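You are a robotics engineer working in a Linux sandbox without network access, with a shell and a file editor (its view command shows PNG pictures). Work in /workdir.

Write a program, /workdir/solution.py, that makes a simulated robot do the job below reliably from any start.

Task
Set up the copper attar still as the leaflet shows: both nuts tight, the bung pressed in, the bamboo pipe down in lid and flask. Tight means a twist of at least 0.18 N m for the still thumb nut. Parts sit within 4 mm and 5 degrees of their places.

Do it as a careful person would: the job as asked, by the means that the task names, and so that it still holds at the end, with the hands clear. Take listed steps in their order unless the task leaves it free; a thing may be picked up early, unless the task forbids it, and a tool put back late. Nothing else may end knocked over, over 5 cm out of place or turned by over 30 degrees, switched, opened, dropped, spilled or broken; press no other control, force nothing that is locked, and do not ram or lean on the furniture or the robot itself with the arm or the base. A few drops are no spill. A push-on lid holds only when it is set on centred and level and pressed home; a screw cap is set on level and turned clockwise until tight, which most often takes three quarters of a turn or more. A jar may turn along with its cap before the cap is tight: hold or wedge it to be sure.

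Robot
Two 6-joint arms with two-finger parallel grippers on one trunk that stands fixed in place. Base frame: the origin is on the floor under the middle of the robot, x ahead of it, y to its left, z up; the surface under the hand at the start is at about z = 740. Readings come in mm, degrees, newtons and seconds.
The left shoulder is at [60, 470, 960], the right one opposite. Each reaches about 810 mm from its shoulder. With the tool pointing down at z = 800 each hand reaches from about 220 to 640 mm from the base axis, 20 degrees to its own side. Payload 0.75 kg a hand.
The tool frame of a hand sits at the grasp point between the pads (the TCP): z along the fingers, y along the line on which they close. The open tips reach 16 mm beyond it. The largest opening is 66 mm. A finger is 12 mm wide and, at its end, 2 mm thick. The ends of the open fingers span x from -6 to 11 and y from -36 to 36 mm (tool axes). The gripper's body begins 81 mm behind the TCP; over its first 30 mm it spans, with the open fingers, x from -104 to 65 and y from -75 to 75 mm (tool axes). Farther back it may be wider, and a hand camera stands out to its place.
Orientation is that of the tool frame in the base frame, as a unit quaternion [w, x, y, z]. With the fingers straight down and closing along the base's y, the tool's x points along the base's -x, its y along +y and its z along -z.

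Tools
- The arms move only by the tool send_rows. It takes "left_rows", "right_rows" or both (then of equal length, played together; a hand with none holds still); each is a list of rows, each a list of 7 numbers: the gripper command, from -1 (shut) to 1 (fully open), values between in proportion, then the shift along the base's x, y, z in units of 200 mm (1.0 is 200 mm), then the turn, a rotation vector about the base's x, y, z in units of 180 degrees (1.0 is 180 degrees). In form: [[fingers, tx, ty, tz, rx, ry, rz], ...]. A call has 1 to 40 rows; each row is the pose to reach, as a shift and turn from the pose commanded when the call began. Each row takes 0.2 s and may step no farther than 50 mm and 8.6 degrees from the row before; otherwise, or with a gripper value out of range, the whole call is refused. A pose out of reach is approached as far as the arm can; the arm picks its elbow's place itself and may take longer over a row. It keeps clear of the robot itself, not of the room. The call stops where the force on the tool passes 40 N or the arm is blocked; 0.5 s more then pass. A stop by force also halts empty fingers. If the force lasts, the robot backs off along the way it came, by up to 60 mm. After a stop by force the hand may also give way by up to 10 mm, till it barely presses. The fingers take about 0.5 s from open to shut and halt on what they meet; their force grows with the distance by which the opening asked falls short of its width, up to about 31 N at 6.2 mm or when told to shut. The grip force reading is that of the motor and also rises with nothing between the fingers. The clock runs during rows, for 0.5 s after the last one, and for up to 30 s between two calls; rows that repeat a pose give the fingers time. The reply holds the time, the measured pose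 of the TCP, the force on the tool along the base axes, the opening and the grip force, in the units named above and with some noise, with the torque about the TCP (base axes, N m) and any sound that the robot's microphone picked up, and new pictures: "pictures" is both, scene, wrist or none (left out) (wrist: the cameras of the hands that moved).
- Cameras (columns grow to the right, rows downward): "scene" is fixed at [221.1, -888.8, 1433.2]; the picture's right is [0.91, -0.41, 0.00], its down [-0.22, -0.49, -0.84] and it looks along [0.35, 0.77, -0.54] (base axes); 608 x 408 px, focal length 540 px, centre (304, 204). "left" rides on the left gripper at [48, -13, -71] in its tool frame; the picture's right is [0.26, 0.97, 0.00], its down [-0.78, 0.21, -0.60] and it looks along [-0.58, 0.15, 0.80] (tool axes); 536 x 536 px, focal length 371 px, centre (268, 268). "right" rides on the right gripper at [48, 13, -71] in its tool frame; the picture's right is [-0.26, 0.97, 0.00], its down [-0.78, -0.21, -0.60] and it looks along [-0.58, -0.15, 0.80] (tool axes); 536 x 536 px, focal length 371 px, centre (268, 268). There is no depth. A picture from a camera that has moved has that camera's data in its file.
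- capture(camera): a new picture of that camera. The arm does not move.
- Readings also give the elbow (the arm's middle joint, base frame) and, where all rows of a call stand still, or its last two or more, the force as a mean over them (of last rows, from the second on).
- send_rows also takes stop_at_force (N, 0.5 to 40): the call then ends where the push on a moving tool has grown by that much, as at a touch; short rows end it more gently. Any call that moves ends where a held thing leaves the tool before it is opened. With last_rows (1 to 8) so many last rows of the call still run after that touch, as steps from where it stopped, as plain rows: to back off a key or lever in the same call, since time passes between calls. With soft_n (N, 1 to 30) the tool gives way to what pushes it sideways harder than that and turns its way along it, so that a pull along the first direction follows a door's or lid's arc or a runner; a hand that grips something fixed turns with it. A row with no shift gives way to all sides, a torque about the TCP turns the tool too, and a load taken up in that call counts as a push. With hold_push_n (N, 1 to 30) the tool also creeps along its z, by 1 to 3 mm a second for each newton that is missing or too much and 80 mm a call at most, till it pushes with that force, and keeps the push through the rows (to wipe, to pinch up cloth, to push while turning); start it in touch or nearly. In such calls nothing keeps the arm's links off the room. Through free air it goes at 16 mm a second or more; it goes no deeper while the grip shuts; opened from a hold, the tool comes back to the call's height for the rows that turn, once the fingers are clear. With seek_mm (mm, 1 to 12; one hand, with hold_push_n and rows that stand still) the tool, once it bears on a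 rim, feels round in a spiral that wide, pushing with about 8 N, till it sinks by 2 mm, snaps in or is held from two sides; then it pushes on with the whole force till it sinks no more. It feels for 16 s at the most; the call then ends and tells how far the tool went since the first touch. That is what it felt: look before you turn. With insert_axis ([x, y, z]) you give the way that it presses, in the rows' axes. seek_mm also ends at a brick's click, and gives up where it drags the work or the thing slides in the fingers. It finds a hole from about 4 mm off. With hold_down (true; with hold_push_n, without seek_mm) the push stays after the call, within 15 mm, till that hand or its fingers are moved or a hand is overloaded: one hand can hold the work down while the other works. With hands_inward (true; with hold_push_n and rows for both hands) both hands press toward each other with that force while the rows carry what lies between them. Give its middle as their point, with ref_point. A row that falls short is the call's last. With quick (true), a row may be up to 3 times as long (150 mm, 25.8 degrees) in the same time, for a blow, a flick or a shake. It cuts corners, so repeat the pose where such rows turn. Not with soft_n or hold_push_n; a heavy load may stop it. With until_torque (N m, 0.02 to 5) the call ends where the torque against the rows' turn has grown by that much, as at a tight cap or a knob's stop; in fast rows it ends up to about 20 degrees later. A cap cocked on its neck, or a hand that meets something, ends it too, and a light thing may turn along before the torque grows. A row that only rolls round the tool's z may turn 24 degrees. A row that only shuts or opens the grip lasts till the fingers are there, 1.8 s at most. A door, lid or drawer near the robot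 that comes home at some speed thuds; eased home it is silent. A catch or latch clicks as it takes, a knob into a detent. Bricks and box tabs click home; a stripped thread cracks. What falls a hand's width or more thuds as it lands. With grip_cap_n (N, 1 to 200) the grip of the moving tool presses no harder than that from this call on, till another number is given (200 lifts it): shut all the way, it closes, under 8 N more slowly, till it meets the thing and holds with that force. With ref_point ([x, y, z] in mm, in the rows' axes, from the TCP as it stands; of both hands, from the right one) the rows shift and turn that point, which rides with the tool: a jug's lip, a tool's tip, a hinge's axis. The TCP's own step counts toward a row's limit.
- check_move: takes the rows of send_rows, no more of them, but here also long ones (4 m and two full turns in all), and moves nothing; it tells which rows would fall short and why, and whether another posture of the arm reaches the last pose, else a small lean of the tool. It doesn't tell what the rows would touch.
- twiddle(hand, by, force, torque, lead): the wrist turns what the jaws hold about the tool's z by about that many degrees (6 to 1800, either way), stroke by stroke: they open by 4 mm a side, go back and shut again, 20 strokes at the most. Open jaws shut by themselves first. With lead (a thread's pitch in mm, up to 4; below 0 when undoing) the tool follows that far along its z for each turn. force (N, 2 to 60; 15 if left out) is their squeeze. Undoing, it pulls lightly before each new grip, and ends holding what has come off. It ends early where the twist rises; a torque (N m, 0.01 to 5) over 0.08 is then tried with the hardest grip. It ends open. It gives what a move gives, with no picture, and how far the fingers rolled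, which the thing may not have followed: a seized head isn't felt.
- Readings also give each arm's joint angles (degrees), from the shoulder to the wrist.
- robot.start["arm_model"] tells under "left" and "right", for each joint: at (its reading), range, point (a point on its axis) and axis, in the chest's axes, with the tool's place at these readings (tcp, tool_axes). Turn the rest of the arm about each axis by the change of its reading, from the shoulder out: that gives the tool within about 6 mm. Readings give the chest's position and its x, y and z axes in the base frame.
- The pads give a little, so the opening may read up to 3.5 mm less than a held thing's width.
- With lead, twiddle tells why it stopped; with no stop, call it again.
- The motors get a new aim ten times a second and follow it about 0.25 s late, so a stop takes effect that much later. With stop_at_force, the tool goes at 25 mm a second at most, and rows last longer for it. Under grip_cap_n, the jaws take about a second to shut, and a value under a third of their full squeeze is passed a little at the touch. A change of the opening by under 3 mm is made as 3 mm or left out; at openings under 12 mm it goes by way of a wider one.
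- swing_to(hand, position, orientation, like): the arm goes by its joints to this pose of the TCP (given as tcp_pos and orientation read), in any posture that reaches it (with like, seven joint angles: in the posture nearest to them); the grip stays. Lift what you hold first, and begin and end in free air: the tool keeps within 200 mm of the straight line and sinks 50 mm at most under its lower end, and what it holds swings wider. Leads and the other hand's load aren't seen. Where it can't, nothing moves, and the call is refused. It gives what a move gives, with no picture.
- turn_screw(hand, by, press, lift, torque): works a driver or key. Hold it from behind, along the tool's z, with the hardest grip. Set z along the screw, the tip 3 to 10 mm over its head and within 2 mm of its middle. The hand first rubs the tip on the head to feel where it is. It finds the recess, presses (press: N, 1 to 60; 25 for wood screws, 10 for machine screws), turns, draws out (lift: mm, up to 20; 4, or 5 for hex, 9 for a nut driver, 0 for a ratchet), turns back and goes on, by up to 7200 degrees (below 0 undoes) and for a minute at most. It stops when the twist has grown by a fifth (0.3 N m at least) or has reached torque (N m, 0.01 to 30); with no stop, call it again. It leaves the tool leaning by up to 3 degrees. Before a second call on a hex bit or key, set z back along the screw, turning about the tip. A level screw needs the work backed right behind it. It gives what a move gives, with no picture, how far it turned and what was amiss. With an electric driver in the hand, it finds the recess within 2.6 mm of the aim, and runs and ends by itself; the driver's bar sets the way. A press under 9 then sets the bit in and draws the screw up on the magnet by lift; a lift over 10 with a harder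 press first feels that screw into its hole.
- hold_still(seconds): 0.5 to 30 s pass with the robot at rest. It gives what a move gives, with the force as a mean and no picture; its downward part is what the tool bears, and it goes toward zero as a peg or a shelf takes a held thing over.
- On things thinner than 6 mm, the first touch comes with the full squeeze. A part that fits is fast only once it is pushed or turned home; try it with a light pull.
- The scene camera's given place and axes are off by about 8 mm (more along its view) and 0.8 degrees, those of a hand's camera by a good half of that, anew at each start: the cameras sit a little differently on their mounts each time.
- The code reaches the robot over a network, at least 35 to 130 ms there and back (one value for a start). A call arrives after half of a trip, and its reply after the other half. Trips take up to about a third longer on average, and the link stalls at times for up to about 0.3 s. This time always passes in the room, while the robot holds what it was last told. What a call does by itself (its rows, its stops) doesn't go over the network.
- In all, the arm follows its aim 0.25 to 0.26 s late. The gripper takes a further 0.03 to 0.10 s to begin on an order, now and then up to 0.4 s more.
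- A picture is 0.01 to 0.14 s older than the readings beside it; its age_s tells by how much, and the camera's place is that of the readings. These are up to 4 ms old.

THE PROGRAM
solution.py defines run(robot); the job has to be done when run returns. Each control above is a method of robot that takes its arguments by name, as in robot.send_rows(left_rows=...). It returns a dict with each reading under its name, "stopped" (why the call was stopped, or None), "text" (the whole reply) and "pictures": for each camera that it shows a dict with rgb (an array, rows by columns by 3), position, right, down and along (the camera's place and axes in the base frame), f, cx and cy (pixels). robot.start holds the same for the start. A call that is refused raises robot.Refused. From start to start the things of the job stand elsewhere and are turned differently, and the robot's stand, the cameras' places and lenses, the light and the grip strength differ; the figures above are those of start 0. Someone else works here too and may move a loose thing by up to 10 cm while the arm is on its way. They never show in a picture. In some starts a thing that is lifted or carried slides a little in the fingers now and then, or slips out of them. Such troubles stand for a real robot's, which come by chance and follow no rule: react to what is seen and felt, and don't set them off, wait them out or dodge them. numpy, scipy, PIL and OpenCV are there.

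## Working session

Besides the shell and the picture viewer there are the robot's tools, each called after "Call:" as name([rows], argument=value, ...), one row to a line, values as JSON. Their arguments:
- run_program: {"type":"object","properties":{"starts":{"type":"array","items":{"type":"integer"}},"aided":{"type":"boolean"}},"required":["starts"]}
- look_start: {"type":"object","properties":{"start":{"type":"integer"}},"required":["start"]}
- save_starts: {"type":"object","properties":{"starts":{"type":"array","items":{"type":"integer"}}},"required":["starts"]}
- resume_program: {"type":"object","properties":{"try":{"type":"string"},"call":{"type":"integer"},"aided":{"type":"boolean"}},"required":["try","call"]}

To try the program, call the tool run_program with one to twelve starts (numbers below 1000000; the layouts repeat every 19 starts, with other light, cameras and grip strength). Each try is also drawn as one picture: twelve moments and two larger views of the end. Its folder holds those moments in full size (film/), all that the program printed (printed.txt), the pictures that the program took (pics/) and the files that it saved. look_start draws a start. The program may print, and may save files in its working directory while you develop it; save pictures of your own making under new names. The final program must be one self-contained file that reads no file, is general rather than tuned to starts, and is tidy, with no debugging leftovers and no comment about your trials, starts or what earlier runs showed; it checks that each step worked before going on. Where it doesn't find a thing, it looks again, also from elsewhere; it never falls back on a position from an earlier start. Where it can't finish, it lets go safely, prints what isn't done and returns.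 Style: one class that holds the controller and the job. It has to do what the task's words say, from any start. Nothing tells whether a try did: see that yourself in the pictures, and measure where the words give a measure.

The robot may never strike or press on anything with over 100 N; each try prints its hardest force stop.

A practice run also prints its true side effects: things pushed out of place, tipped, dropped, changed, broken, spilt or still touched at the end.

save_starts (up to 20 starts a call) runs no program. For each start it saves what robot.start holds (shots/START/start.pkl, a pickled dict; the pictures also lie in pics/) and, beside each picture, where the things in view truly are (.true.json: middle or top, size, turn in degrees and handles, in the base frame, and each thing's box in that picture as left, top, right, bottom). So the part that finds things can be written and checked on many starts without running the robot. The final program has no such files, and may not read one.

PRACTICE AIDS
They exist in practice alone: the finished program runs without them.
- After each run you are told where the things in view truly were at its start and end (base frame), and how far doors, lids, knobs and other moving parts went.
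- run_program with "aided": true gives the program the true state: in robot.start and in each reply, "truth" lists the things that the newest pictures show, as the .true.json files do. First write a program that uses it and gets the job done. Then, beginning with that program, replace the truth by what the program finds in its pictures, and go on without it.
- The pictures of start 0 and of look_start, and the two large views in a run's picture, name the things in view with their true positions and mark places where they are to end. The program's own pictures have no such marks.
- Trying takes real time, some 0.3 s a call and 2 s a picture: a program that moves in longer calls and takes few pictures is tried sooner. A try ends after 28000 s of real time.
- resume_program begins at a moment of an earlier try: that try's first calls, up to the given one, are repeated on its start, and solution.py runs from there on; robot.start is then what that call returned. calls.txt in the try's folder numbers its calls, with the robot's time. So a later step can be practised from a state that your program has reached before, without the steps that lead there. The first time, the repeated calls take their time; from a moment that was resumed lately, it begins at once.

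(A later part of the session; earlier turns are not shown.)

```bash
cd /workdir; cat src/i_class_job.py src/z_run.py; cat src/e_job_data.py
```

```text
    # ------------------------------------------------------------ the job

    def get_ready(self, name, again):
        """Finds the parts, and sees to it that the pot won't cut off the way to a nut."""
        self.take_stock()
        for nut in NUTS:
            behind = (self.things[nut].pose - self.seat_pose("pot"))[:2, 3] if nut in self.things else (0, 0)
            if behind[X] > 0 and length(behind) < 180:
                self.persist(self.fetch, nut)

    def fetch(self, name, again):
        self.locate(name)
        self.move_aside(name, self.plan(name, aside=True))

    def move_aside(self, name, plan):
        self.pick(name, plan)
        self.measure(plan.arm, at_seat=False)
        self.set_down(plan.arm, plan.spot)
        if 5 < lean(plan.spot) < 50:
            self.things[name].pose = shift(*apply(plan.spot, shape_of(name).middle)[:2], TABLE)
        if lean(plan.spot) > 5:
            self.locate(name)

    def uncover(self, name):
        """Takes away any loose nut that lies on a part or leans against it."""
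        def covers(nut):
            over, under = (apply(self.things[of].pose, shape_of(of).points[::2]) for of in (nut, name))
            return (cdist(over, under[under[:, Z] < over[:, Z].max() - 4]) < 3).any()

        for nut in NUTS:
            if nut in self.things and nut not in (name, *self.built) and covers(nut):
                self.locate(nut)
                if covers(nut):
                    self.move_aside(nut, self.plan(nut, aside=True))

    def install(self, name, again):
        """Takes a part from wherever it is to its seat, by way of the other hand if need be."""
        if again or name not in self.things or name in NUTS:
            self.locate(name)
        if again and name == "pipe" and self.misfit(name)[0] > 100:
            self.centre("pot", again)
            self.line_up("flask", again)
        if not (self.near_seat(name) and self.inspect(name, SEATS[name].proud)):
            if again < ATTEMPTS / 2:
                self.uncover(name)
            plan = self.plan(name)
            for _ in range(4):
                if plan.spot is not None:
                    self.move_aside(name, plan)
                    plan = self.plan(name)
            self.pick(name, plan)
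            self.put_in(name, plan)
            self.let_go(plan.arm, plan.hold.opening)
            if not self.inspect(name, SEATS[name].proud):
                raise RuntimeError(f"the {name} hasn't stayed in its seat")
        self.built.append(name)

    def clamp(self, name, again):
        """Runs the handier nut almost down, so that the lid stays level, and then tightens both."""
        if again:
            self.centre("pot", 12 / again)
        near, far = sorted(NUTS, key=lambda nut: self.things[nut].pose[X, 3])
        for nut, turns in ((near, EASY_TURNS), (far, MOST_TURNS), (near, MOST_TURNS)):
            while self.threads[nut].turns < turns and not self.is_tight(nut):
                self.screw(nut, turns)
        self.see_pot()
        for nut in NUTS:
            if not (self.is_tight(nut) and self.sits(nut, 1, 6)):
                self.threads[nut].turns, self.threads[nut].excess = FEWEST_TURNS, 0.0
                raise RuntimeError(f"the {nut} isn't down and tight on the {name}")

    def centre(self, name, again):
        """Sets the closed pot straight by its spout, if turning the nuts has shifted it.

        The spout is to stand a little to the side away from the tub, for the pipe's sake. The load
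        bends the arm, so each further try allows for what the last one was off by.
        """
        aim = SPOUT_X
        for count in range(6):
            leeway = again + 0.3 * count
            pot, spout = self.see_pot() - np.array([FIRE_X, 0])
            DEBUG and print("  pot", np.round(pot, 1), np.round(spout, 1))
            central = max(length(pot), length(spout)) < 3.2 + leeway / 3
            if central and spout[X] < SPOUT_X + 0.5 + leeway and self.sits(name, 1, 9):
                return
            if count:
                aim = np.clip(aim - np.clip(0.6 * (spout[X] - SPOUT_X), -1, 1), -3, 2)
            pose = self.things[name].pose
            seated = facing_like(self.seat_pose(name) @ shift(aim, 0, 1), pose)
            self.nudge("lid", seated @ inverse(pose), 4, apply(inverse(SEATS["lid"].at), LUGS))
            self.things[name].pose = seated
        raise RuntimeError(f"the {name} doesn't sit straight in the stove")

    def press_home(self, name, again):
        """Presses on the bung's head with the fingertips till it snaps in."""
        if again:
            self.locate(name)
        plan = self.plan(name, change=SAME)
        arm = plan.arm
        self.approach(name, plan)
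        arm.opening = 24
        on_top = self.things[name].pose @ shift(z=10.5) @ plan.grasp
        self.lower(arm, on_top, 4, FINGERTIPS, 1)
        self.lower(arm, on_top, -6, FINGERTIPS)
        snapped = self.press(arm, PRESS_FORCE)
        self.rise(arm, 50)
        self.set_fingers(arm, 66)
        if not (self.inspect(name, -1) and (snapped or again)):
            raise RuntimeError(f"the {name} may not be right in")

    def line_up(self, name, again):
        """Shifts tub and flask within their play, till the bung is as far from the spout as the pipe needs."""
        for leeway in 0.15 * np.arange(6) + again:
            spout, tub, flask = self.see_receiver()
            DEBUG and print("  span", np.round(spout, 1), np.round(tub, 1), np.round(flask, 1))
            way = np.array([np.clip(spout[X] + SPAN, TUB_X - 2, TUB_X + 2.6), 0]) - flask
            if not self.sits(name, 0, 6):
                change = self.seat_pose(name) @ inverse(self.things[name].pose)
                self.nudge(name, about(self.seat_pose(name)[:3, 3], turn(Z, -heading(change))) @ change, 4)
            elif abs(way[X]) < 1 + leeway and length(flask - (TUB_X, 0)) < 3.6:
                return
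            elif (flask + way - tub)[X] > 2.2 or abs(tub[Y]) > 1.8:
                self.nudge("tub", self.along_stove((TUB_X + 1.8, 0) - tub), 0)
            else:
                self.nudge(name, self.along_stove(way + 0.7 * unit(way)), 3)
        raise RuntimeError(f"the {name} doesn't line up with the spout")

    def is_laden(self, arm):
        """Whether the fingers still have hold of their part, if only by a thinner place."""
        return arm.held and self.reading(arm, "finger_gap") > min(arm.plan.hold.width - 6, 6)

    def put_away(self, arm):
        """Sets the held part down on the handiest free spot, going by how it was seen or else meant to be held."""
        spots = sorted(self.free_spots(arm.held, self.free_room(arm.held)),
                       key=lambda spot: abs(length((spot[:3, 3] - shoulder(arm.side))[:2]) - 400))
        for in_hand, spot in itertools.product((arm.in_hand, inverse(arm.plan.grasp)), spots + [arm.plan.source]):
            if self.is_laden(arm):
                arm.in_hand = in_hand
                arm.plan.hold = Record(width=self.reading(arm, "finger_gap") + 1.5, opening=arm.plan.hold.opening)
                with contextlib.suppress(RuntimeError):
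                    self.set_down(arm, spot)

    def free_hands(self):
        """Leaves what is held in its seat or on the table, and draws the hands back."""
        for arm in self.arms:
            name = arm.held
            if self.is_laden(arm) and name not in self.built and not self.near_seat(name):
                self.failed_tilts[name].append(lean(arm.plan.grasp @ DOWN))
                self.put_away(arm)
            if arm.held or not arm.parked and arm.opening < 66:
                self.let_go(arm)

    def persist(self, step, name):
        """Does a step, and begins it afresh where it goes wrong; tells whether it got done."""
        for again in range(ATTEMPTS):
            try:
                step(name, again)
                return True
            except (*TROUBLES, self.robot.Refused) as trouble:
                print(f"Setback: {trouble}.")
                with contextlib.suppress(*TROUBLES, self.robot.Refused):
                    self.free_hands()
        return False

    def run(self):
        after = {NUTS[-1]: [(self.clamp, "lid"), (self.centre, "pot")],
                 "bung": [(self.press_home, "bung"), (self.line_up, "flask")]}
        steps = [(self.get_ready, "parts")]
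        for name in SEATS:
            steps += [(self.install, name), *after.get(name, ())]
        while steps and self.persist(*steps[0]):
            del steps[0]
        for arm in self.arms * 2:
            with contextlib.suppress(*TROUBLES, self.robot.Refused):
                self.park(arm)
        undone = ", ".join(f"{step.__name__.replace('_', ' ')} {name}" for step, name in steps)
        print(f"Not done: {undone}." if steps else "The still is set up.")


def run(robot):
    StillBuilder(robot).run()
# ---------------------------------------------------------------- the job

# Arm poses, as reach_pose takes them.
PARKED = (-10, 270, 1090, 0, 0)
FACING_WALL = ((0, 540, 1080, 52, 0), (12, 520, 1130, 58, 0), (-12, 520, 1130, 58, 0))
SURVEY = ((0, 520, 1120, 20, -150), (30, 480, 960, 25, -150), (10, 460, 1120, 20, -130),
          (-15, 240, 1080, -15, -60), (10, 260, 1060, -15, 20), (60, 220, 1120, -10, 10),
          (50, 400, 960, 0, -20), (70, 420, 1080, -15, 70), (50, 560, 1040, 40, 120),
          (10, 600, 1100, 35, 150))
LANDMARKS = ("stove", "lid", "pot", "tub", "flask", "basket", "ring")
NUTS = ("nut 1", "nut 2")
KNOB = 11.3 * UP
STANDS_AT = {"pipe": (12,), "nut 1": (0, 10), "nut 2": (0, 10)}

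# The share of an outline that has to agree with the pictures.
SEEN, SURE = 0.45, 0.7

# How freely a fit may shift and turn a thing, along and about x, y and z.
SLIDING = np.array([60, 60, 0, 0, 0, 30.0])
PERCHED = np.array([0, 0, 5, 0, 0, 0.0])
TUMBLING = np.array([20, 20, 10, 40, 40, 40.0])
IN_FINGERS = np.array([2, 0.7, 2, 3, 6, 5.0])
IN_SEAT = np.array([4, 4, 4, 4, 4, 4.0])
ON_STUD = np.array([3, 3, 2, 1, 1, 0.0])
ROCKED = np.array([2, 4, 2, 1, 12, 2.0])
NUDGED = np.array([4, 4, 1, 0.5, 0.5, 2])


def grip(tips, width, on=SAME, spare=7.0, cost=0.0, rake=0.0, least_tilt=0):
    """A place to hold a part: the height of the fingertips in a frame on it, and its width between them.

    With rake, the hand stays that far to one side, and the farther finger draws the part in.
    """
    opening = width + 2 * (spare + abs(rake))
    return Record(at=on @ shift(0, rake, tips), width=width, opening=opening, cost=cost, rake=rake,
                  least_tilt=least_tilt)


PIPE_BAR = shift(z=91.8) @ turn(Y, 10.5)
GRIPS = dict(
    burner=[grip(8, 43.5, spare=5), grip(21.5, 17, spare=5, cost=2)],
    pot=[grip(82, 15, shift(y=54 * s)) for s in BOTH],
    sieve=[grip(68, 9.6), grip(73, 9.6, cost=3)],
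    basket=[grip(45, 19), grip(49, 19, spare=5, cost=3)],
    ring=[grip(1.5, 10.8, shift(y=55.6 * s), spare=5) for s in BOTH],
    lid=[grip(35, 26)],
    nut=[grip(7.5, 25.5, spare=5),
         *(grip(tips, 25.5, turn(X, -skew * s), spare=4, cost=12 + skew, rake=16 * s)
           for s in BOTH for tips, skew in ((10, 2), (11.2, 8), (12.5, 9)))],
    tub=[grip(tips, 3.2, shift(0, 55.7 * s, 44) @ turn(X, -7.5 * s), cost=tips / 2) for s in BOTH for tips in (0, 9)],
    flask=[grip(98, 29.5, spare=9)],
    bung=[grip(13.5, 34, spare=6)],
    pipe=[*(grip(-9, 16, PIPE_BAR @ shift(x) @ turn(X, roll) @ turn(Z, flip), 15, x / 10 + abs(roll) / 8)
            for x in (0, 40) for roll in (-40, -20, 0, 20, 40) for flip in (0, 180)),
          # for when it lies flat: on the bar from its side, and aslant on the long leg
          *(grip(-4, 16, PIPE_BAR @ turn(X, 90 * s) @ turn(Z, flip), cost=20) for s in BOTH for flip in (0, 180)),
          *(grip(36, 16, shift(LEG_X) @ turn(Z, 90 * s), spare=6, cost=60, least_tilt=45) for s in BOTH)])
GRIP_TILTS = np.arange(-70, 71, 5)
GRIP_YAWS = np.arange(0, 360, 10)
RIGHTING_COST = 30


def seat(base, at, gate, play, top=None, keys=((0, 0, 0),), short=0.0, proud=0.0, sunk=0.0):
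    """Where a part belongs on another.

    Gate and top are heights over that place: at the gate the part's key points thread in, with
    so much play, and below the top it can't come in sideways. It is let go short of the place
    where the fingers can't follow it down; it may stand proud till it is screwed or pressed home,
    or be sunk by its own weight.
    """
    return Record(base=base, at=at, gate=gate, play=play, top=top or gate, keys=np.array(keys, float),
                  short=short, proud=proud, sunk=sunk)


LUGS = np.array([(0, 70 * s, 30) for s in BOTH])
# The leaflet's steps, in their order.
SEATS = {
    "burner": seat("stove", shift(FIRE_X, 0, 15), 4.5, 2, top=80, short=1.5),
    "pot": seat("stove", shift(FIRE_X - 1.2, 0, 55), 12, 2.5, top=35, keys=LUGS),
    "sieve": seat("pot", shift(z=4), 78, 3, top=110),
    "basket": seat("sieve", shift(z=20.3), 70, 3, top=90),
    "ring": seat("pot", shift(z=93.2), 6.5, 1.4, top=20, short=4.2),
    "lid": seat("pot", shift(z=101.2), 20, 1, keys=[(0, STUD_Y * s, 0) for s in BOTH]),
    "nut 1": seat("pot", shift(0, STUD_Y, 104.2), 17, 1, short=6.5, proud=9),
    "nut 2": seat("pot", shift(0, -STUD_Y, 104.2), 17, 1, short=6.5, proud=9),
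    "tub": seat("stove", shift(TUB_X + 1.2, 0, 14), 7, 2),
    "flask": seat("tub", shift(1.2, 0, 4), 6.5, 2, top=60),
    "bung": seat("flask", shift(z=113.2), 12, 1, proud=6),
    "pipe": seat("bung", shift(0.7, 0, 2) @ turn(Y, -0.7), 22, 1.6, keys=[(LEG_X, 0, 0), (-LEG_X, 0, 56)], sunk=4.5)}
# The bung has no stop for the pipe, which stays level only if spout and bung are this far apart.
SPAN, SPOUT_X = 2 * LEG_X + 4, -1.0
# Parts that shift as one once they are in place.
STACKS = (("pot", "sieve", "basket", "ring", *NUTS), ("flask", "bung"))
HOVER, CRUISING = 20, TABLE + 155
ATTEMPTS = 8
TROUBLES = (RuntimeError, ValueError, LookupError)  # a check that fails, or a fit with nothing to go on
PRESS_FORCE = 32
FINGERTIPS = np.array([(3, 15 * s, 14) for s in BOTH])
HANGING = turn(Y, -0.8) @ DOWN @ shift(-3, 0, -13)  # the tool, with its wrist plumb over its pads
TIGHT = 0.18
EASY_TURNS, FEWEST_TURNS, AMPLE_TURNS, MOST_TURNS = 5, 5.8, 6.9, 10
STROKE_STEP, NUT_OPENING, NUT_SQUEEZE = 5, 34, 18


def grips_of(name):
    return GRIPS[name.split()[0]]


def grasps_of(name):
    """Every way to hold a part, by grip, tilt and yaw: the tool's pose on the part, and a cost."""
    alone, shape = shift(500, 0, TABLE + 300), shape_of(name)
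    maps = height_maps([Record(shape=shape, pose=alone)] * (name != "pipe"))
    yaws = GRIP_YAWS[:1] if shape.period == 360 else GRIP_YAWS
    poses, costs = [], []
    for hold, tilt in itertools.product(grips_of(name), GRIP_TILTS):
        slant = np.radians(min(abs(tilt), 60))
        pad = shift(z=3 * np.cos(slant) + 5.5 * np.sin(slant))
        poses.append(turn(Z, yaws) @ hold.at @ pad @ turn(Y, -tilt) @ HANGING)
        cost = hold.cost if abs(tilt) >= hold.least_tilt else np.inf
        costs.append(cost + crowding(maps, alone @ poses[-1], body_points(0), hold.opening))
    layout = (-1, len(GRIP_TILTS), len(yaws))
    return np.reshape(poses, layout + (4, 4)), np.reshape(costs, layout)


def crowding(maps, poses, body, opening):
    """A cost for how near the hand comes to things at each pose."""
    for_body = {-4: np.inf, -2: 90, 0: 30, 2: 10, 4: 4, 6: 1.5, 10: 0.5, 16: 0}
    for_fingers = {-4: np.inf, -2: 50, 0: 8, 2: 3, 4: 1, 6: 0.4, 10: 0.1, 16: 0}
    margins = zip(clearance(maps, carried(poses, body)), clearance(maps, carried(poses, finger_points(opening)), False))
    return np.array([for_body[a] + for_fingers[b] for a, b in margins])


def best_by_symmetry(costs, period):
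    """For each grasp, the least cost among those that the part's symmetry makes the same."""
    step = max(period // 10, 1)
    return np.min([np.roll(costs, k, axis=-1) for k in range(0, len(GRIP_YAWS), step)], axis=0)
```

```bash
cd /workdir; cat src/f_class_move.py; cat dev/hooks.py dev/x_all.py dev/x_tip.py dev/x_r.py
```

```text
class StillBuilder:
    """Moves the arms, keeps track of the parts and puts the still together."""

    def __init__(self, robot):
        self.robot = robot
        self.reply = robot.start
        self.arms = [
            Record(name=name, side=side, body=body_points(side), error=np.zeros(18), foot=SAME, tip=SAME,
                   nominal=None, mount=None, lens=None, window=None, grey=None,
                   command=None, aim=None, slack=np.zeros(6), trim=np.zeros(6), drag=3.0, in_step=False,
                   parked=True, opening=66.0, held=None, in_hand=None, plan=None)
            for name, side in (("left", 1), ("right", -1))]
        self.things = {}
        self.outlying = np.zeros(MAP_CELLS)
        self.built = ["stove"]
        self.searches = 0
        self.failed_tilts = {name: [] for name in SEATS}
        self.threads = {name: Record(turns=0.0, torques=[], excess=0.0) for name in NUTS}

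    # ------------------------------------------------------------ moving

    def other(self, arm):
        return self.arms[arm is self.arms[0]]

    def reading(self, arm, what):
        return np.array(self.reply[f"{arm.name}_{what}"])

    def read_pose(self, arm):
        pose = shift(*self.reading(arm, "tcp_pos"))
        pose[:3, :3] = Rotation.from_quat(self.reading(arm, "orientation")[[1, 2, 3, 0]]).as_matrix()
        return pose

    def joints(self, arm):
        return joint_angles(arm.side, self.read_pose(arm))

    def tool(self, arm, joints=None):
        """Where the tool truly is at these joint readings (by default: now)."""
        joints = self.joints(arm) if joints is None else joints
        return arm.foot @ tool_pose(arm.side, joints + arm.error[:6]) @ arm.tip

    @staticmethod
    def solve(arm, poses):
        """The joint readings at which the tool truly has these poses, as far as the joints allow."""
        low, high = JOINT_LOW - 2, JOINT_HIGH + 2
        joints = joint_angles(arm.side, inverse(arm.foot) @ poses @ inverse(arm.tip), low[2] + arm.error[2])
        return np.clip(joints - arm.error[:6], low, high)

    def reaches(self, arm, pose, within):
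        return length((self.tool(arm, self.solve(arm, pose)) - pose)[:3, 3]) < within

    def swing(self, arm, joints):
        """An absolute move through free air, after which the commanded pose is known."""
        pose = tool_pose(arm.side, joints)
        orientation = Rotation.from_matrix(pose[:3, :3]).as_quat()[[3, 0, 1, 2]]
        self.reply = self.robot.swing_to(hand=arm.name, position=pose[:3, 3].tolist(),
                                         orientation=orientation.tolist())
        arm.command, arm.aim, arm.in_step = pose, self.joints(arm), True
        arm.trim = np.zeros(6)

    def lose_step(self, arm):
        """Goes on from where the arm has come to rest, after a call that has ended by itself."""
        arm.aim, arm.trim, arm.in_step = self.joints(arm), np.zeros(6), False
        arm.command, arm.slack = tool_pose(arm.side, arm.aim - servo_lag(arm.aim)[0]), np.zeros(6)

    def send(self, arm, commands, **options):
        """Plays commanded poses as rows."""
        poses = [arm.command]
        for command in commands:
            poses += self.between(poses[-1], command, 40)
        for first in range(1, len(poses), 20):
            batch = poses[first:first + 20]
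            steps = [difference(pose, arm.command) / np.repeat([200, 180], 3) for pose in batch]
            rows = [[float(np.clip(arm.opening / 33 - 1, -1, 1)), *step.tolist()] for step in steps]
            self.reply = self.robot.send_rows(**{f"{arm.name}_rows": rows}, **options)
            arm.command = batch[-1]
            if arm.held:
                self.things[arm.held].pose = self.tool(arm) @ arm.in_hand
            if self.reply["stopped"] or "out of reach" in self.reply["text"]:
                reason = self.reply["stopped"] or "out of reach"
                self.lose_step(arm)
                arm.held = None if "left the tool" in reason else arm.held
                raise RuntimeError(f"the {arm.name} arm stopped: {reason}")

    def follow(self, arm, path, rest=1, **options):
        """Goes through joint readings, a row for each, allowing for sag and friction."""
        commands = []
        for joints in path:
            arm.slack = np.clip(arm.slack + (joints - arm.aim) / 0.6, -1, 1)
            arm.aim = joints
            sag, friction = servo_lag(joints)
            commands.append(tool_pose(arm.side, joints - sag + friction * arm.slack + arm.trim))
        self.send(arm, commands + commands[-1:] * rest, **options)

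    @staticmethod
    def between(start, goal, pace):
        """Poses on the straight way to the goal, at most pace mm or a fifth as many degrees apart."""
        way = difference(goal, start)
        count = int(max(length(way[:3]), 5 * length(way[3:])) / pace) + 1
        return [partway(start, goal, (k + 1) / count) for k in range(count)]

    def glide(self, arm, goal, pace=8, **options):
        """Moves the tool along a straight line."""
        poses = np.array(self.between(self.tool(arm, arm.aim), goal, pace))
        self.follow(arm, self.solve(arm, poses), **options)

    def rise(self, arm, by, pace=6):
        self.glide(arm, shift(z=by) @ self.tool(arm, arm.aim), pace)

    def steer(self, arm, goal, keys):
        """Trims the joints towards a pose; tells whether that still takes no more than free air would.

        The large joints move in jerks, so the wrist does the fine work.
        """
        joints = self.joints(arm)
        error, screws = self.solve(arm, goal) - joints, joint_screws(arm.side, joints + arm.error[:6])
        sideways = [(screws[:, :3] + np.cross(screws[:, 3:], key))[:, :2] for key in apply(goal, keys)]
        effect = np.hstack([*sideways, 20 * screws[:, 3:]]).T
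        reaches = [length((apply(pose, -HAND * UP) - shoulder(arm.side))[:2]) for pose in (goal, self.tool(arm))]
        change = error * np.repeat([abs(error[0]) > 0.2, np.ptp(reaches) > 2.5, 0], [1, 2, 3])
        change[3:] = np.linalg.lstsq(effect[:, 3:], effect @ (error - change), rcond=None)[0]
        arm.slack = np.where(change * arm.slack < -0.05, 0.2 * np.sign(change), arm.slack)
        trim = arm.trim + np.repeat([0.7, 0.5], 3) * change
        free = (abs(trim) < MOST_TRIM).all()
        DEBUG and not free and print(" SAT", np.round(trim, 1), end="")
        arm.trim = trim if free else arm.trim / 2
        return free

    def lower(self, arm, goal, end, keys, within=np.inf, under=2.5, past=-np.inf):
        """Lowers the tool to a height over a pose, or till it is borne; tells the height that it reached.

        On the way it steers its key points to within this distance of their plumb lines. Where it
        overshoots by more than under, it comes back up, unless it is past the given height.
        """
        def offsets(joints=None):
            return apply(self.tool(arm, joints), keys) - apply(goal, keys)

        if not self.reaches(arm, shift(z=end) @ goal, 15):
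            raise RuntimeError(f"the {arm.name} hand can't come straight down")
        aimed, height, behind = offsets(arm.aim)[:, Z].mean(), offsets()[:, Z].mean(), 0.0
        for count in range(22):
            if -under < height - end < 0.8 and length(offsets()[:, :2]).max() < within + 0.05 * count:
                break
            if count and np.isfinite(within) and not self.steer(arm, shift(z=height) @ goal, keys):
                within = np.inf
            step = np.clip(min(height - end, max(0.6 * (height - end), 1.5)), -5, 3 if behind else 16 if count else 6)
            step *= not -under < step < 0.8
            aimed -= step
            self.glide(arm, shift(z=aimed) @ goal, 4)
            before, height = height, offsets()[:, Z].mean()
            behind = behind + step - (before - height) if before - height < 0.6 * step and step > 0 else 0.0
            push = self.reading(arm, "wrist_force")[Z] - arm.drag
            DEBUG and print(" %.1f/%.1f%s" % (height, length(offsets()[:, :2]).max(), "!%d" % push if push > 1.5 else ""), end="")
            if height < past or behind > 12 or push > (2.5 if behind > 3 else 10):
                break
            if step > 5 and not behind and not arm.held:
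                arm.drag += 0.3 * push
            if count > 2 and length(offsets()[:, :2].mean(axis=0)) > 15:
                raise RuntimeError(f"the {arm.name} hand is held off its way")
        DEBUG and print(" |", end="")
        return height

    def straddle(self, arm, goal, within):
        """Brings the open fingers down round a part, and makes sure that they have got there."""
        self.lower(arm, goal, 0, FINGERTIPS, within)
        if length(apply(self.tool(arm), FINGERTIPS) - apply(goal, FINGERTIPS)).max() > 6:
            raise RuntimeError(f"the {arm.name} fingers don't get round the part")

    def feel_for_hole(self, arm):
        """Lets the robot move the held part round on the rim that bears it, till it sinks in."""
        with contextlib.suppress(RuntimeError):
            self.send(arm, [arm.command] * 5, hold_push_n=3, seek_mm=5, insert_axis=[0, 0, -1])
        self.lose_step(arm)

    def press(self, arm, force):
        """Bears straight down, ever harder, and eases off again; tells whether something snapped in.

        Each joint is told to go as far ahead as its spring needs for a plumb force.
        """
        screws = joint_screws(arm.side, self.joints(arm) + arm.error[:6])
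        sinking = -(screws[:, :3] + np.cross(screws[:, 3:], apply(self.tool(arm), FINGERTIPS).mean(axis=0)))[:, Z]
        ahead = np.degrees(sinking) / JOINT_STIFFNESS
        arm.aim, arm.slack = self.joints(arm), np.clip(sinking, -1, 1)
        snapped = False
        for newtons in np.linspace(5, force, 9):
            arm.trim = newtons * ahead
            self.follow(arm, [arm.aim], rest=3)
            DEBUG and print("   press %.0f" % newtons, np.round(self.tool(arm)[:3, 3] - self.tool(arm, arm.aim)[:3, 3], 1), self.reading(arm, "mean force"), self.reading(arm, "finger_gap"))
            if snapped or length(self.reading(arm, "wrist_force")) > 35:
                break
            snapped = "snap" in self.reply.get("heard", "")
        for share in (0.7, 0.5, 0.0):
            arm.trim = share * arm.trim
            self.follow(arm, [arm.aim])
        return snapped

    def set_fingers(self, arm, opening):
        arm.opening = opening
        self.send(arm, [arm.command] * 3)

    def limbs(self, arm):
        """The arm as things, which block views and ways."""
        tool, gap = self.tool(arm), self.reading(arm, "finger_gap")
        return [Record(shape=FOREARM_SHAPE, pose=joint_frames(arm.side, self.joints(arm))[3]),
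                Record(shape=HAND_SHAPE, pose=tool),
                *(Record(shape=FINGER_SHAPE, pose=tool @ turn(Z, angle) @ shift(y=gap / 2)) for angle in (0, 180))]

    def free_room(self, *left_out, beside=None):
        """Height maps of the table, without some things and with a wide berth round an arm."""
        things = [thing for name, thing in self.things.items() if name not in left_out]
        if beside and not beside.parked:
            things += [Record(shape=limb.shape, pose=shift(x, y) @ limb.pose)
                       for limb in self.limbs(beside)[:2] for x in (-20, 20) for y in (-20, 20)]
        return height_maps(things)

    def hand_clearance(self, arm, maps, poses, joints):
        """How clear the hand, its load and the forearm stay at each pose."""
        points = [arm.body, finger_points(self.reading(arm, "finger_gap") if arm.held else 66)]
        if arm.held:
            points.append(apply(arm.in_hand, self.things[arm.held].shape.points[::4]))
        return clearance(maps, np.hstack([carried(poses, np.vstack(points)), forearm_points(poses, joints)]))

    def raised(self, arm, joints, height):
        """The posture with the tool lifted to a height, and drawn in where the arm is too short."""
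        pose = self.tool(arm, joints)
        pose[Z, 3] = max(pose[Z, 3], height)
        inward = -turn(Z, joints[0])[:3, X]
        while self.solve(arm, pose)[2] < min(JOINT_LOW[2], joints[2] - 0.1):
            pose = shift(*inward * 3) @ pose
        return self.solve(arm, pose)

    def route(self, arm, goal, height, pace):
        """Joint readings, a row apart, that lead up to a height, across and down to the goal."""
        stops = np.array([arm.aim, self.raised(arm, arm.aim, height), self.raised(arm, goal, height), goal])
        path = []
        for start, end in zip(stops, stops[1:]):
            way = difference(self.tool(arm, end), self.tool(arm, start))
            extent = max(length(way[:3]), 5 * length(way[3:]), 4 * abs(end - start).max())
            even = np.linspace(0, 1, 2 + int(1.3 * extent / pace))[1:, None]
            path += list(start + (end - start) * (even - 0.05 * np.sin(2 * np.pi * even)))

    def travel(self, arm, goal, alone=True):
        """Takes the hand to a pose by the lowest route that keeps clear of things."""
        if alone and not self.other(arm).held:
            self.park(self.other(arm))
        arm.parked = False
        if not arm.in_step:
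            self.rise(arm, 50)
            self.swing(arm, arm.aim)
        maps, routes = self.free_room(arm.held, beside=self.other(arm)), []
        joints = self.solve(arm, goal)
        hanging = self.tool(arm)[Z, 3] - self.things[arm.held].pose[Z, 3] if arm.held else 0
        lowest = CRUISING + hanging if length((goal - self.tool(arm))[:2, 3]) > 60 else TABLE
        for height in np.arange(lowest, TABLE + 420, 40):
            path = np.vstack([arm.aim, self.route(arm, joints, height, 12)])
            kept = self.hand_clearance(arm, maps, np.array([self.tool(arm, q) for q in path]), path)
            steps = np.arange(len(kept))
            wanted = np.minimum(np.minimum(kept[0] + steps, kept[-1] + steps[::-1]) - 2, MARGINS[-1])
            routes.append((np.maximum(wanted - kept, 0).sum(), height))
            if routes[-1][0] == 0:
                break
        arm.trim = np.zeros(6)
        self.follow(arm, self.route(arm, joints, min(routes)[1], 24 if arm.held else 38))

    def park(self, arm):
        if not arm.parked:
            self.travel(arm, reach_pose(arm.side, *PARKED), alone=False)
            arm.parked = True


# ---- dev hooks
import time as _t, pickle as _pk
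DEBUG=True
np.set_printoptions(suppress=True,linewidth=200)
_N={'clay stove':'stove','spirit burner':'burner','still pot':'pot','steam sieve':'sieve','petal basket':'basket','sealing ring':'ring','still lid':'lid','cooling tub':'tub','receiver flask':'flask','bamboo pipe':'pipe','still thumb nut':'nut','cork bung':'bung','nut holder':'holder','pipe holder':'rack','leaflet':'leaflet'}
def _f(a,n=1): return '('+','.join('%.*f'%(n,x) for x in a)+')'
_LOG=open('dev.txt','w')
_print=print
def print(*a,**k): _print(*a,**k,file=_LOG,flush=True)
def _state(b): return dict(arms=[dict(vars(a)) for a in b.arms],things={n:t.pose for n,t in b.things.items()},rest={k:v for k,v in vars(b).items() if k not in('arms','things','robot','reply')})
def save(b,tag):
    _pk.dump(_state(b),open('state_%s.pkl'%tag,'wb'));print('\n== saved',tag,'call',b.robot.n,'t=%d'%b.reply['time_s'],'cpu %d'%_t.process_time())
def restore(b,f):
    s=_pk.load(open(f,'rb'))
    for a,d in zip(b.arms,s['arms']): vars(a).update(d);a.body=body_points(a.side)
    for n,p in s['things'].items(): b.suppose(n,p)
    vars(b).update(s['rest'])
    for t in b.threads.values(): vars(t).setdefault('excess',0.0)
    if not b.outlying.any(): b.outlying=distance_from([Record(shape=shape_of(n),pose=p) for n,p in _pk.load(open(f[:f.rindex('/')]+'/state_insta_burner.pkl','rb'))['things'].items() if n!='leaflet'])
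def _wrap(name,show):
    f=getattr(StillBuilder,name)
    def g(self,*a,**k):
        try: r=f(self,*a,**k)
        except RuntimeError:
            if name in('confirm','measure'): _snap(self,'FAIL '+name,2)
            raise
        show(self,r,*a,**k);return r
    setattr(StillBuilder,name,g)
_last={}
_V=open('views.pkl','wb')
def _snap(b,tag,n=1):
    s=_state(b);s['rest'].pop('outlying');s['rest'].pop('ground',0)
    for a in s['arms']: a.pop('window');a.pop('body')
    _pk.dump((tag,b.robot.n,s,[(c,v.arm.name,v.joints,v.gap,v.lens,[x.pose for x in v.blinds]) for c,v in _last['v'][-n:]]),_V);_V.flush()
_wrap('photograph',lambda b,r,*a:_last.update(v=(_last.get('v',[])+[(b.robot.n,r)])[-4:]))
_wrap('agreement',lambda b,r,*a:_last.update(s=r))
_wrap('plan',lambda b,r,n,*a,**k:print(' plan',n,r.arm.name,'cost %.1f'%r.cost,'tilt %.0f'%lean(r.grasp@DOWN),'w',r.hold.width,'at',_f(b.things[n].pose[:3,3],0),'lean %.0f'%lean(b.things[n].pose),'' if r.spot is None else 'via'+_f(r.spot[:2,3],0)) or _last.update(g=r.grasp))
_wrap('confirm',lambda b,r,a,n:print('  confirm#%d %.2f'%(b.robot.n,_last['s']),end='') or _snap(b,'confirm '+n))
_wrap('pick',lambda b,r,n,p:print('  gap',b.reading(p.arm,'finger_gap')))
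_P=shift(3,0,13)
_wrap('measure',lambda b,r,a,*k,**kw:print('  hold#%d'%(b.robot.n),_f(difference(inverse(_P)@a.in_hand@_last.get('g',inverse(a.in_hand))@_P,SAME))) or _snap(b,'hold '+a.held,2))
_wrap('inspect',lambda b,r,n,*a:print('  inspect#%d %.2f'%(b.robot.n,_last['s']),r) or _snap(b,'inspect '+n,3))
def _sound(b,r,*a,**k):
    for k,v in b.reply.items():
        if 'sound' in k or 'heard' in k: print('  SOUND#%d'%b.robot.n,v)
_wrap('send',_sound)
def _tr(b,arm,*what):
    r=b.robot.capture(camera=arm.name);t=r.get('truth')
    if not t: return
    t=t['things'] if isinstance(t,dict) else t
    print('  truth',[(x['name'].split()[-1],_f(x['centre'],0),x.get('yaw'),x.get('tilt')) for x in t if any(w in x['name'] for w in what or('pot','thumb')) and 'holder' not in x['name']])
_wrap('see_pot',lambda b,r:_snap(b,'see_pot',2))
_persist=StillBuilder.persist
_skip=[None]
def _p(b,step,name):
    tag=step.__name__[:5]+'_'+name
    if _skip[0] and _skip[0]!=tag: return True
    _skip[0]=None
    save(b,tag);r=_persist(b,step,name)
    if name=='parts': print({n:_f(t.pose[:3,3],0) for n,t in b.things.items() if n in NUTS},[n for n in SHAPES if n not in b.things])
    return r
StillBuilder.persist=_p
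_wrap('find',lambda b,r,v,n,**k:k and print('  find',n,r,_f(b.things[n].pose[:3,3]) if r else '','lean %d'%lean(b.things[n].pose) if r else ''))
_wrap('look_closely',lambda b,r,n:print('  close#%d'%b.robot.n,n,r,'%.2f'%_last['s']) or _snap(b,'close '+n,2))
def resume(robot,d,tag,state=None):
    b=StillBuilder(Logged(robot));restore(b,'/workdir/runs/%s/state_%s.pkl'%(d,state or tag));_skip[0]=tag;return b
def _rep(b,tag):
    views=[b.photograph(a) for a in b.arms if not a.parked]
    for names in (['lid'],['flask','bung'],['pipe']): b.refit(views,names,IN_SEAT)
    s=inverse(b.things['stove'].pose);P=s@b.things['pipe'].pose
    print('\n',tag,'spout',_f(apply(s@b.things['lid'].pose,[0,0,50])),'foot',_f(b.on_stove('flask')),'bung',_f(b.on_stove('bung')),'short',_f(apply(P,[-LEG_X,0,56])),'long',_f(apply(P,[LEG_X,0,0])),'rot',_f(rotation_vector(P)))
def run(robot):
    b=StillBuilder(Logged(robot));b.run()
import os
ATTEMPTS=3
def topple(b,name,slant):
    global GRIP_TILTS
    keep=GRIP_TILTS;GRIP_TILTS=np.array([-55,-50,-45,45,50,55])
    try: plan=b.plan(name,aside=True)
    finally: GRIP_TILTS=keep
    b.pick(name,plan);b.measure(plan.arm,[]);arm=plan.arm;maps=b.free_room(name)
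    A=np.array([turn(Z,h)@resting(shape_of(name),turn(X,slant)@turn(Z,s)) for h in range(0,360,20) for s in range(0,360,20)])
    spots=np.reshape([s@A for s in b.free_spots(name,maps) if s[0,3]>380],(-1,4,4))
    c=b.posture_costs(arm,maps,spots@inverse(arm.in_hand),40,plan.hold.opening);print('topple',name,c.min(),_f(spots[c.argmin()][:3,3]))
    b.set_down(arm,spots[c.argmin()]);b.things[name].pose=plan.source
def run(robot):
    b=StillBuilder(Logged(robot));b.persist(b.get_ready,'parts')
    s=int(os.getcwd().split('start')[1])
    def stand(name,again):
        b.locate(name)
        for k in range(4):
            if lean(b.things[name].pose)<10: return print('UPRIGHT',name)
            p=b.plan(name,aside=True);print('release lean %.0f'%lean(p.spot));b.move_aside(name,p)
    for name,slant in {0:[('sieve',95),('burner',100)],5:[('basket',85),('sieve',95)],14:[('burner',85),('flask',90),('bung',100)]}[s]:
        def lay(name,again): topple(b,name,slant)
        if b.persist(lay,name): b.persist(stand,name)
ATTEMPTS=4
def run(robot):
    b=resume(robot,'053_start110','line__flask')
    for a in b.arms: b.lose_step(a);a.parked=True;a.opening=66
    b.run()
```

```bash
cd /workdir; cat src/a_math.py | sed -n 1,170p; cat dev/tilt.py; cat dev/qpipe.py; cat dev/x_retry.py
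```

```text
"""Sets up the copper attar still with two arms and their hand cameras.

Lengths are in mm and angles in degrees; a pose is a 4x4 matrix in the base frame.
The arms first calibrate themselves on the parts that they see. Each part is then
found by its outline, gripped, measured in the fingers, set in its place and checked.
"""
import contextlib
import itertools
from types import SimpleNamespace as Record

import cv2
import numpy as np
from scipy.optimize import least_squares
from scipy.spatial.distance import cdist
from scipy.spatial.transform import Rotation

# ---------------------------------------------------------------- poses

X, Y, Z = 0, 1, 2
SAME = np.eye(4)
UP = np.array([0.0, 0.0, 1.0])
PLUMB = np.array([1e-4, 1e-4, -1.0])  # a hair off, so that no ray runs along a wall
TABLE = 740.0


def shift(x=0.0, y=0.0, z=0.0):
    pose = np.eye(4)
    pose[:3, 3] = x, y, z
    return pose


def turn(axis, degrees):
    """A turn about a coordinate axis; an array of angles gives an array of poses."""
    angle = np.radians(degrees)
    pose = np.tile(SAME, np.shape(angle) + (1, 1))
    i, j = (axis + 1) % 3, (axis + 2) % 3
    pose[..., i, i] = pose[..., j, j] = np.cos(angle)
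    pose[..., j, i] = np.sin(angle)
    pose[..., i, j] = -np.sin(angle)
    return pose


def motion(six):
    """The pose for a shift and a rotation vector."""
    pose = shift(*six[:3])
    pose[:3, :3] = cv2.Rodrigues(np.radians(six[3:]))[0]
    return pose


def about(point, move):
    """The same move, with its turn made round a point."""
    return shift(*point) @ move @ shift(*np.negative(point))


def rotation_vector(pose):
    return Rotation.from_matrix(pose[..., :3, :3]).as_rotvec(degrees=True)


def difference(goal, start):
    """The shift and rotation vector, in base axes, that lead from start to goal."""
    return np.r_[goal[:3, 3] - start[:3, 3], rotation_vector(goal @ inverse(start))]


def partway(start, goal, share):
    return about(start[:3, 3], motion(share * difference(goal, start))) @ start


def inverse(pose):
    return np.linalg.inv(pose)


def apply(pose, points):
    return np.asarray(points, float) @ pose[:3, :3].T + pose[:3, 3]


def length(vectors):
    return np.linalg.norm(vectors, axis=-1)


def unit(vectors):
    return vectors / np.maximum(length(vectors), 1e-9)[..., None]


def steps_between(first, last):
    return np.linspace(first, last, abs(last - first) + 1).round().astype(int)


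def lean(pose):
    return np.degrees(np.arccos(np.clip(pose[..., 2, 2], -1, 1)))


def heading(pose):
    return np.degrees(np.arctan2(pose[1, 0] - pose[0, 1], pose[0, 0] + pose[1, 1]))


def facing_like(pose, other):
    """A pose, turned end for end if it then faces more as the other one does."""
    return pose @ turn(Z, 180 * round(heading(inverse(pose) @ other) / 180))


# ---------------------------------------------------------------- the arms

DOWN = turn(Y, 180)
JOINT_AXES = (Z, Y, Y, Z, Y, Z)
UPPER_ARM, ELBOW_OFFSET, FOREARM, HAND = 300.0, 60.0, 300.0, 199.7
LINKS = (SAME, shift(ELBOW_OFFSET, 0, UPPER_ARM), shift(z=FOREARM), SAME, shift(z=HAND), SAME)
JOINT_LOW = np.array([-170, -100, 27, -165, 14, -170])
JOINT_HIGH = np.array([170, 69, 172, 165, 123, 170])
JOINT_STIFFNESS = np.array([750, 4600, 3960, 1360, 650, 180.0])  # N mm a degree
MOST_TRIM = np.array([4, 3, 4, 5, 5, 5])
# How far the readings may be off: the joints' zeros, the arm's foot, the fingers on the wrist.
ARM_ERROR_SPREAD = np.array([1, 1, 1, 3, 3, 3, 4, 4, 1.5, 0.6, 0.6, 0.1, 0.4, 0.3, 0.5, 0.1, 0.2, 0.1])


def shoulder(side):
    return np.array([60.0, 470.0 * side, 960.0])


def joint_frames(side, joints):
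    """The frames of the six joints, then that of the tool."""
    frames = [shift(*shoulder(side))]
    for axis, angle, link in zip(JOINT_AXES, joints, LINKS):
        frames.append(frames[-1] @ turn(axis, angle) @ link)
    return frames


def tool_pose(side, joints):
    return joint_frames(side, joints)[-1]


def frame_screws(frame):
    """The motions, as seen at the base's origin, for a mm along and a degree round a frame's axes."""
    axes = frame[:3, :3].T
    return np.vstack([np.c_[axes, 0 * axes], np.radians(np.c_[np.cross(frame[:3, 3], axes), axes])])


def joint_screws(side, joints):
    frames = zip(joint_frames(side, joints), JOINT_AXES)
    return np.array([frame_screws(frame)[3 + axis] for frame, axis in frames])


def joint_angles(side, pose, least_elbow=0.0):
    """Elbow-up joint angles for tool poses; beyond reach, the arm falls short along its own length."""
    wrist = pose[..., :3, 3] - HAND * pose[..., :3, 2] - shoulder(side)
    upper = np.hypot(UPPER_ARM, ELBOW_OFFSET)
    kink = np.arctan2(ELBOW_OFFSET, UPPER_ARM)
    cosine = (length(wrist) ** 2 - upper ** 2 - FOREARM ** 2) / (2 * upper * FOREARM)
    bend = np.maximum(np.arccos(np.clip(cosine, -1, 1)), np.radians(least_elbow) - kink)
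    pitch = np.arctan2(length(wrist[..., :2]), wrist[..., 2]) - kink
    pitch = pitch - np.arctan2(FOREARM * np.sin(bend), upper + FOREARM * np.cos(bend))
    arm = np.degrees([np.arctan2(wrist[..., 1], wrist[..., 0]), pitch, bend + kink])
    rest = turn(Y, -arm[1] - arm[2]) @ turn(Z, -arm[0]) @ pose
    twist = np.degrees(np.arctan2(rest[..., 1, 2], rest[..., 0, 2]))
    roll = np.degrees(np.arctan2(rest[..., 2, 1], -rest[..., 2, 0]))
    return np.stack([*arm, twist, lean(rest), roll], axis=-1)


def servo_lag(joints):
    """How far each joint sags under the arm's weight, and how far friction holds it back."""
    lever = np.sin(np.radians([joints[1] + 11.3, joints[1] + joints[2], sum(joints[[1, 2, 4]])]))
    sag = np.array([0, lever @ (0.93, 1.08, 0.42) - 0.5, 0.63, 0, 0.3 * lever[2], 0])
    return sag, np.array([0.25, 0.44 + 0.46 * lever[0], min(0.5, joints[2] / 130), 0.15, 0.15, 0.4])


def reach_pose(side, swing, radius, height, tilt, yaw):
    """A tool pose in the arm's own terms: swung inward, tilted outward, turned about itself."""
    base = shift(*shoulder(side)[:2]) @ turn(Z, -side * swing) @ shift(radius, 0, height)
    return base @ turn(Y, -tilt) @ turn(Z, side * yaw) @ DOWN


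import pickle,glob,sys,re,numpy as np,collections
from scipy.spatial.transform import Rotation as R
C=collections.defaultdict(list)
for f in sorted(sum((glob.glob('/workdir/runs/%s_*/log.pkl'%a) for a in sys.argv[1:]),[])):
    steps=[(int(n),t) for t,n in re.findall(r'== saved (.*) call (\d+)',open(f.replace('log.pkl','dev.txt')).read())]
    F=open(f,'rb');held={}
    while True:
        try: n,name,kw,r=pickle.load(F)
        except EOFError: break
        for a in('left','right'):
            if name=='send_rows' and a+'_rows' in kw:
                q=R.from_quat(np.array(r[a+'_orientation'])[[1,2,3,0]]);shut=kw[a+'_rows'][-1][0]<-.99
                if shut and a not in held: held[a]=[q,0,n]
                if a in held:
                    held[a][1]=max(held[a][1],np.degrees(np.arccos(min(1,(q*held[a][0].inv()).as_matrix()[2,2]))))
                    slip='left the tool' in (r['stopped'] or '')
                    if slip or not shut:
                        h=held.pop(a);C[[t for m,t in steps if m<=n][-1]].append((round(h[1]),f.split('/')[-2].replace('start','')+'#%d'%h[2]+' SLIP'*slip))
for k,v in C.items():
    v.sort(reverse=True);print(k,len(v),'>30: %d'%sum(x>30 for x,_ in v),v[:5],'slips',[x for x,t in v if 'SLIP' in t])
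from lv import *
def state(d,tag):
    b=StillBuilder(Record(start={}));s=pickle.load(open('/workdir/runs/%s/state_%s.pkl'%(d,tag),'rb'))
    for a,x in zip(b.arms,s['arms']): vars(a).update(x)
    for k,p in s['things'].items(): b.suppose(k,p)
    vars(b).update(s['rest']);return b
def fallen(b,name,rng):
    sh=shape_of(name);A=tipped_attitudes(sh);A=[a for a in A if lean(a)<150];src=b.things[name].pose;H=b.free_room(name)[0]
    while True:
        xy=(src+rng.uniform(0,.7)*(b.seat_pose(name)-src))[:2,3]+rng.normal(size=2)*45
        P=shift(*xy,TABLE)@turn(Z,rng.uniform(0,360) if name!='pipe' else heading(src)+rng.normal()*40)@A[rng.integers(len(A))];c=apply(P,sh.points)
        if (c[:,2]>H[map_cells(c)]-1).all(): b.suppose(name,P);return
if __name__=='__main__':
    name=sys.argv[1];rng=np.random.default_rng(0)
    for d in sorted(glob.glob('/workdir/runs/05[68]_*'))[::int(sys.argv[2])]:
        d=d.split('/')[-1];b=state(d,'insta_'+name);fallen(b,name,rng);t=time.time();print(d,desc(b,name),np.round(b.things[name].pose[:3,2],1),end='');p=pl(b,name)
        if p and p.spot is not None: b.suppose(name,p.spot);print('    then',end='');pl(b,name)
_done=set();_S=StillBuilder.sits;_I=StillBuilder.inspect
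def _sits(b,name,*a):
    r=_S(b,name,*a)
    if any(x.held==name for x in b.arms) and name not in _done:
        _done.add(name);print(' FORCED RETRY');return False
    return r
def _inspect(b,name,*a):
    if (name,1) not in _done:
        _done.add((name,1));return False
    return _I(b,name,*a)
StillBuilder.sits=_sits;StillBuilder.inspect=_inspect
def run(robot):
    StillBuilder(Logged(robot)).run()
```

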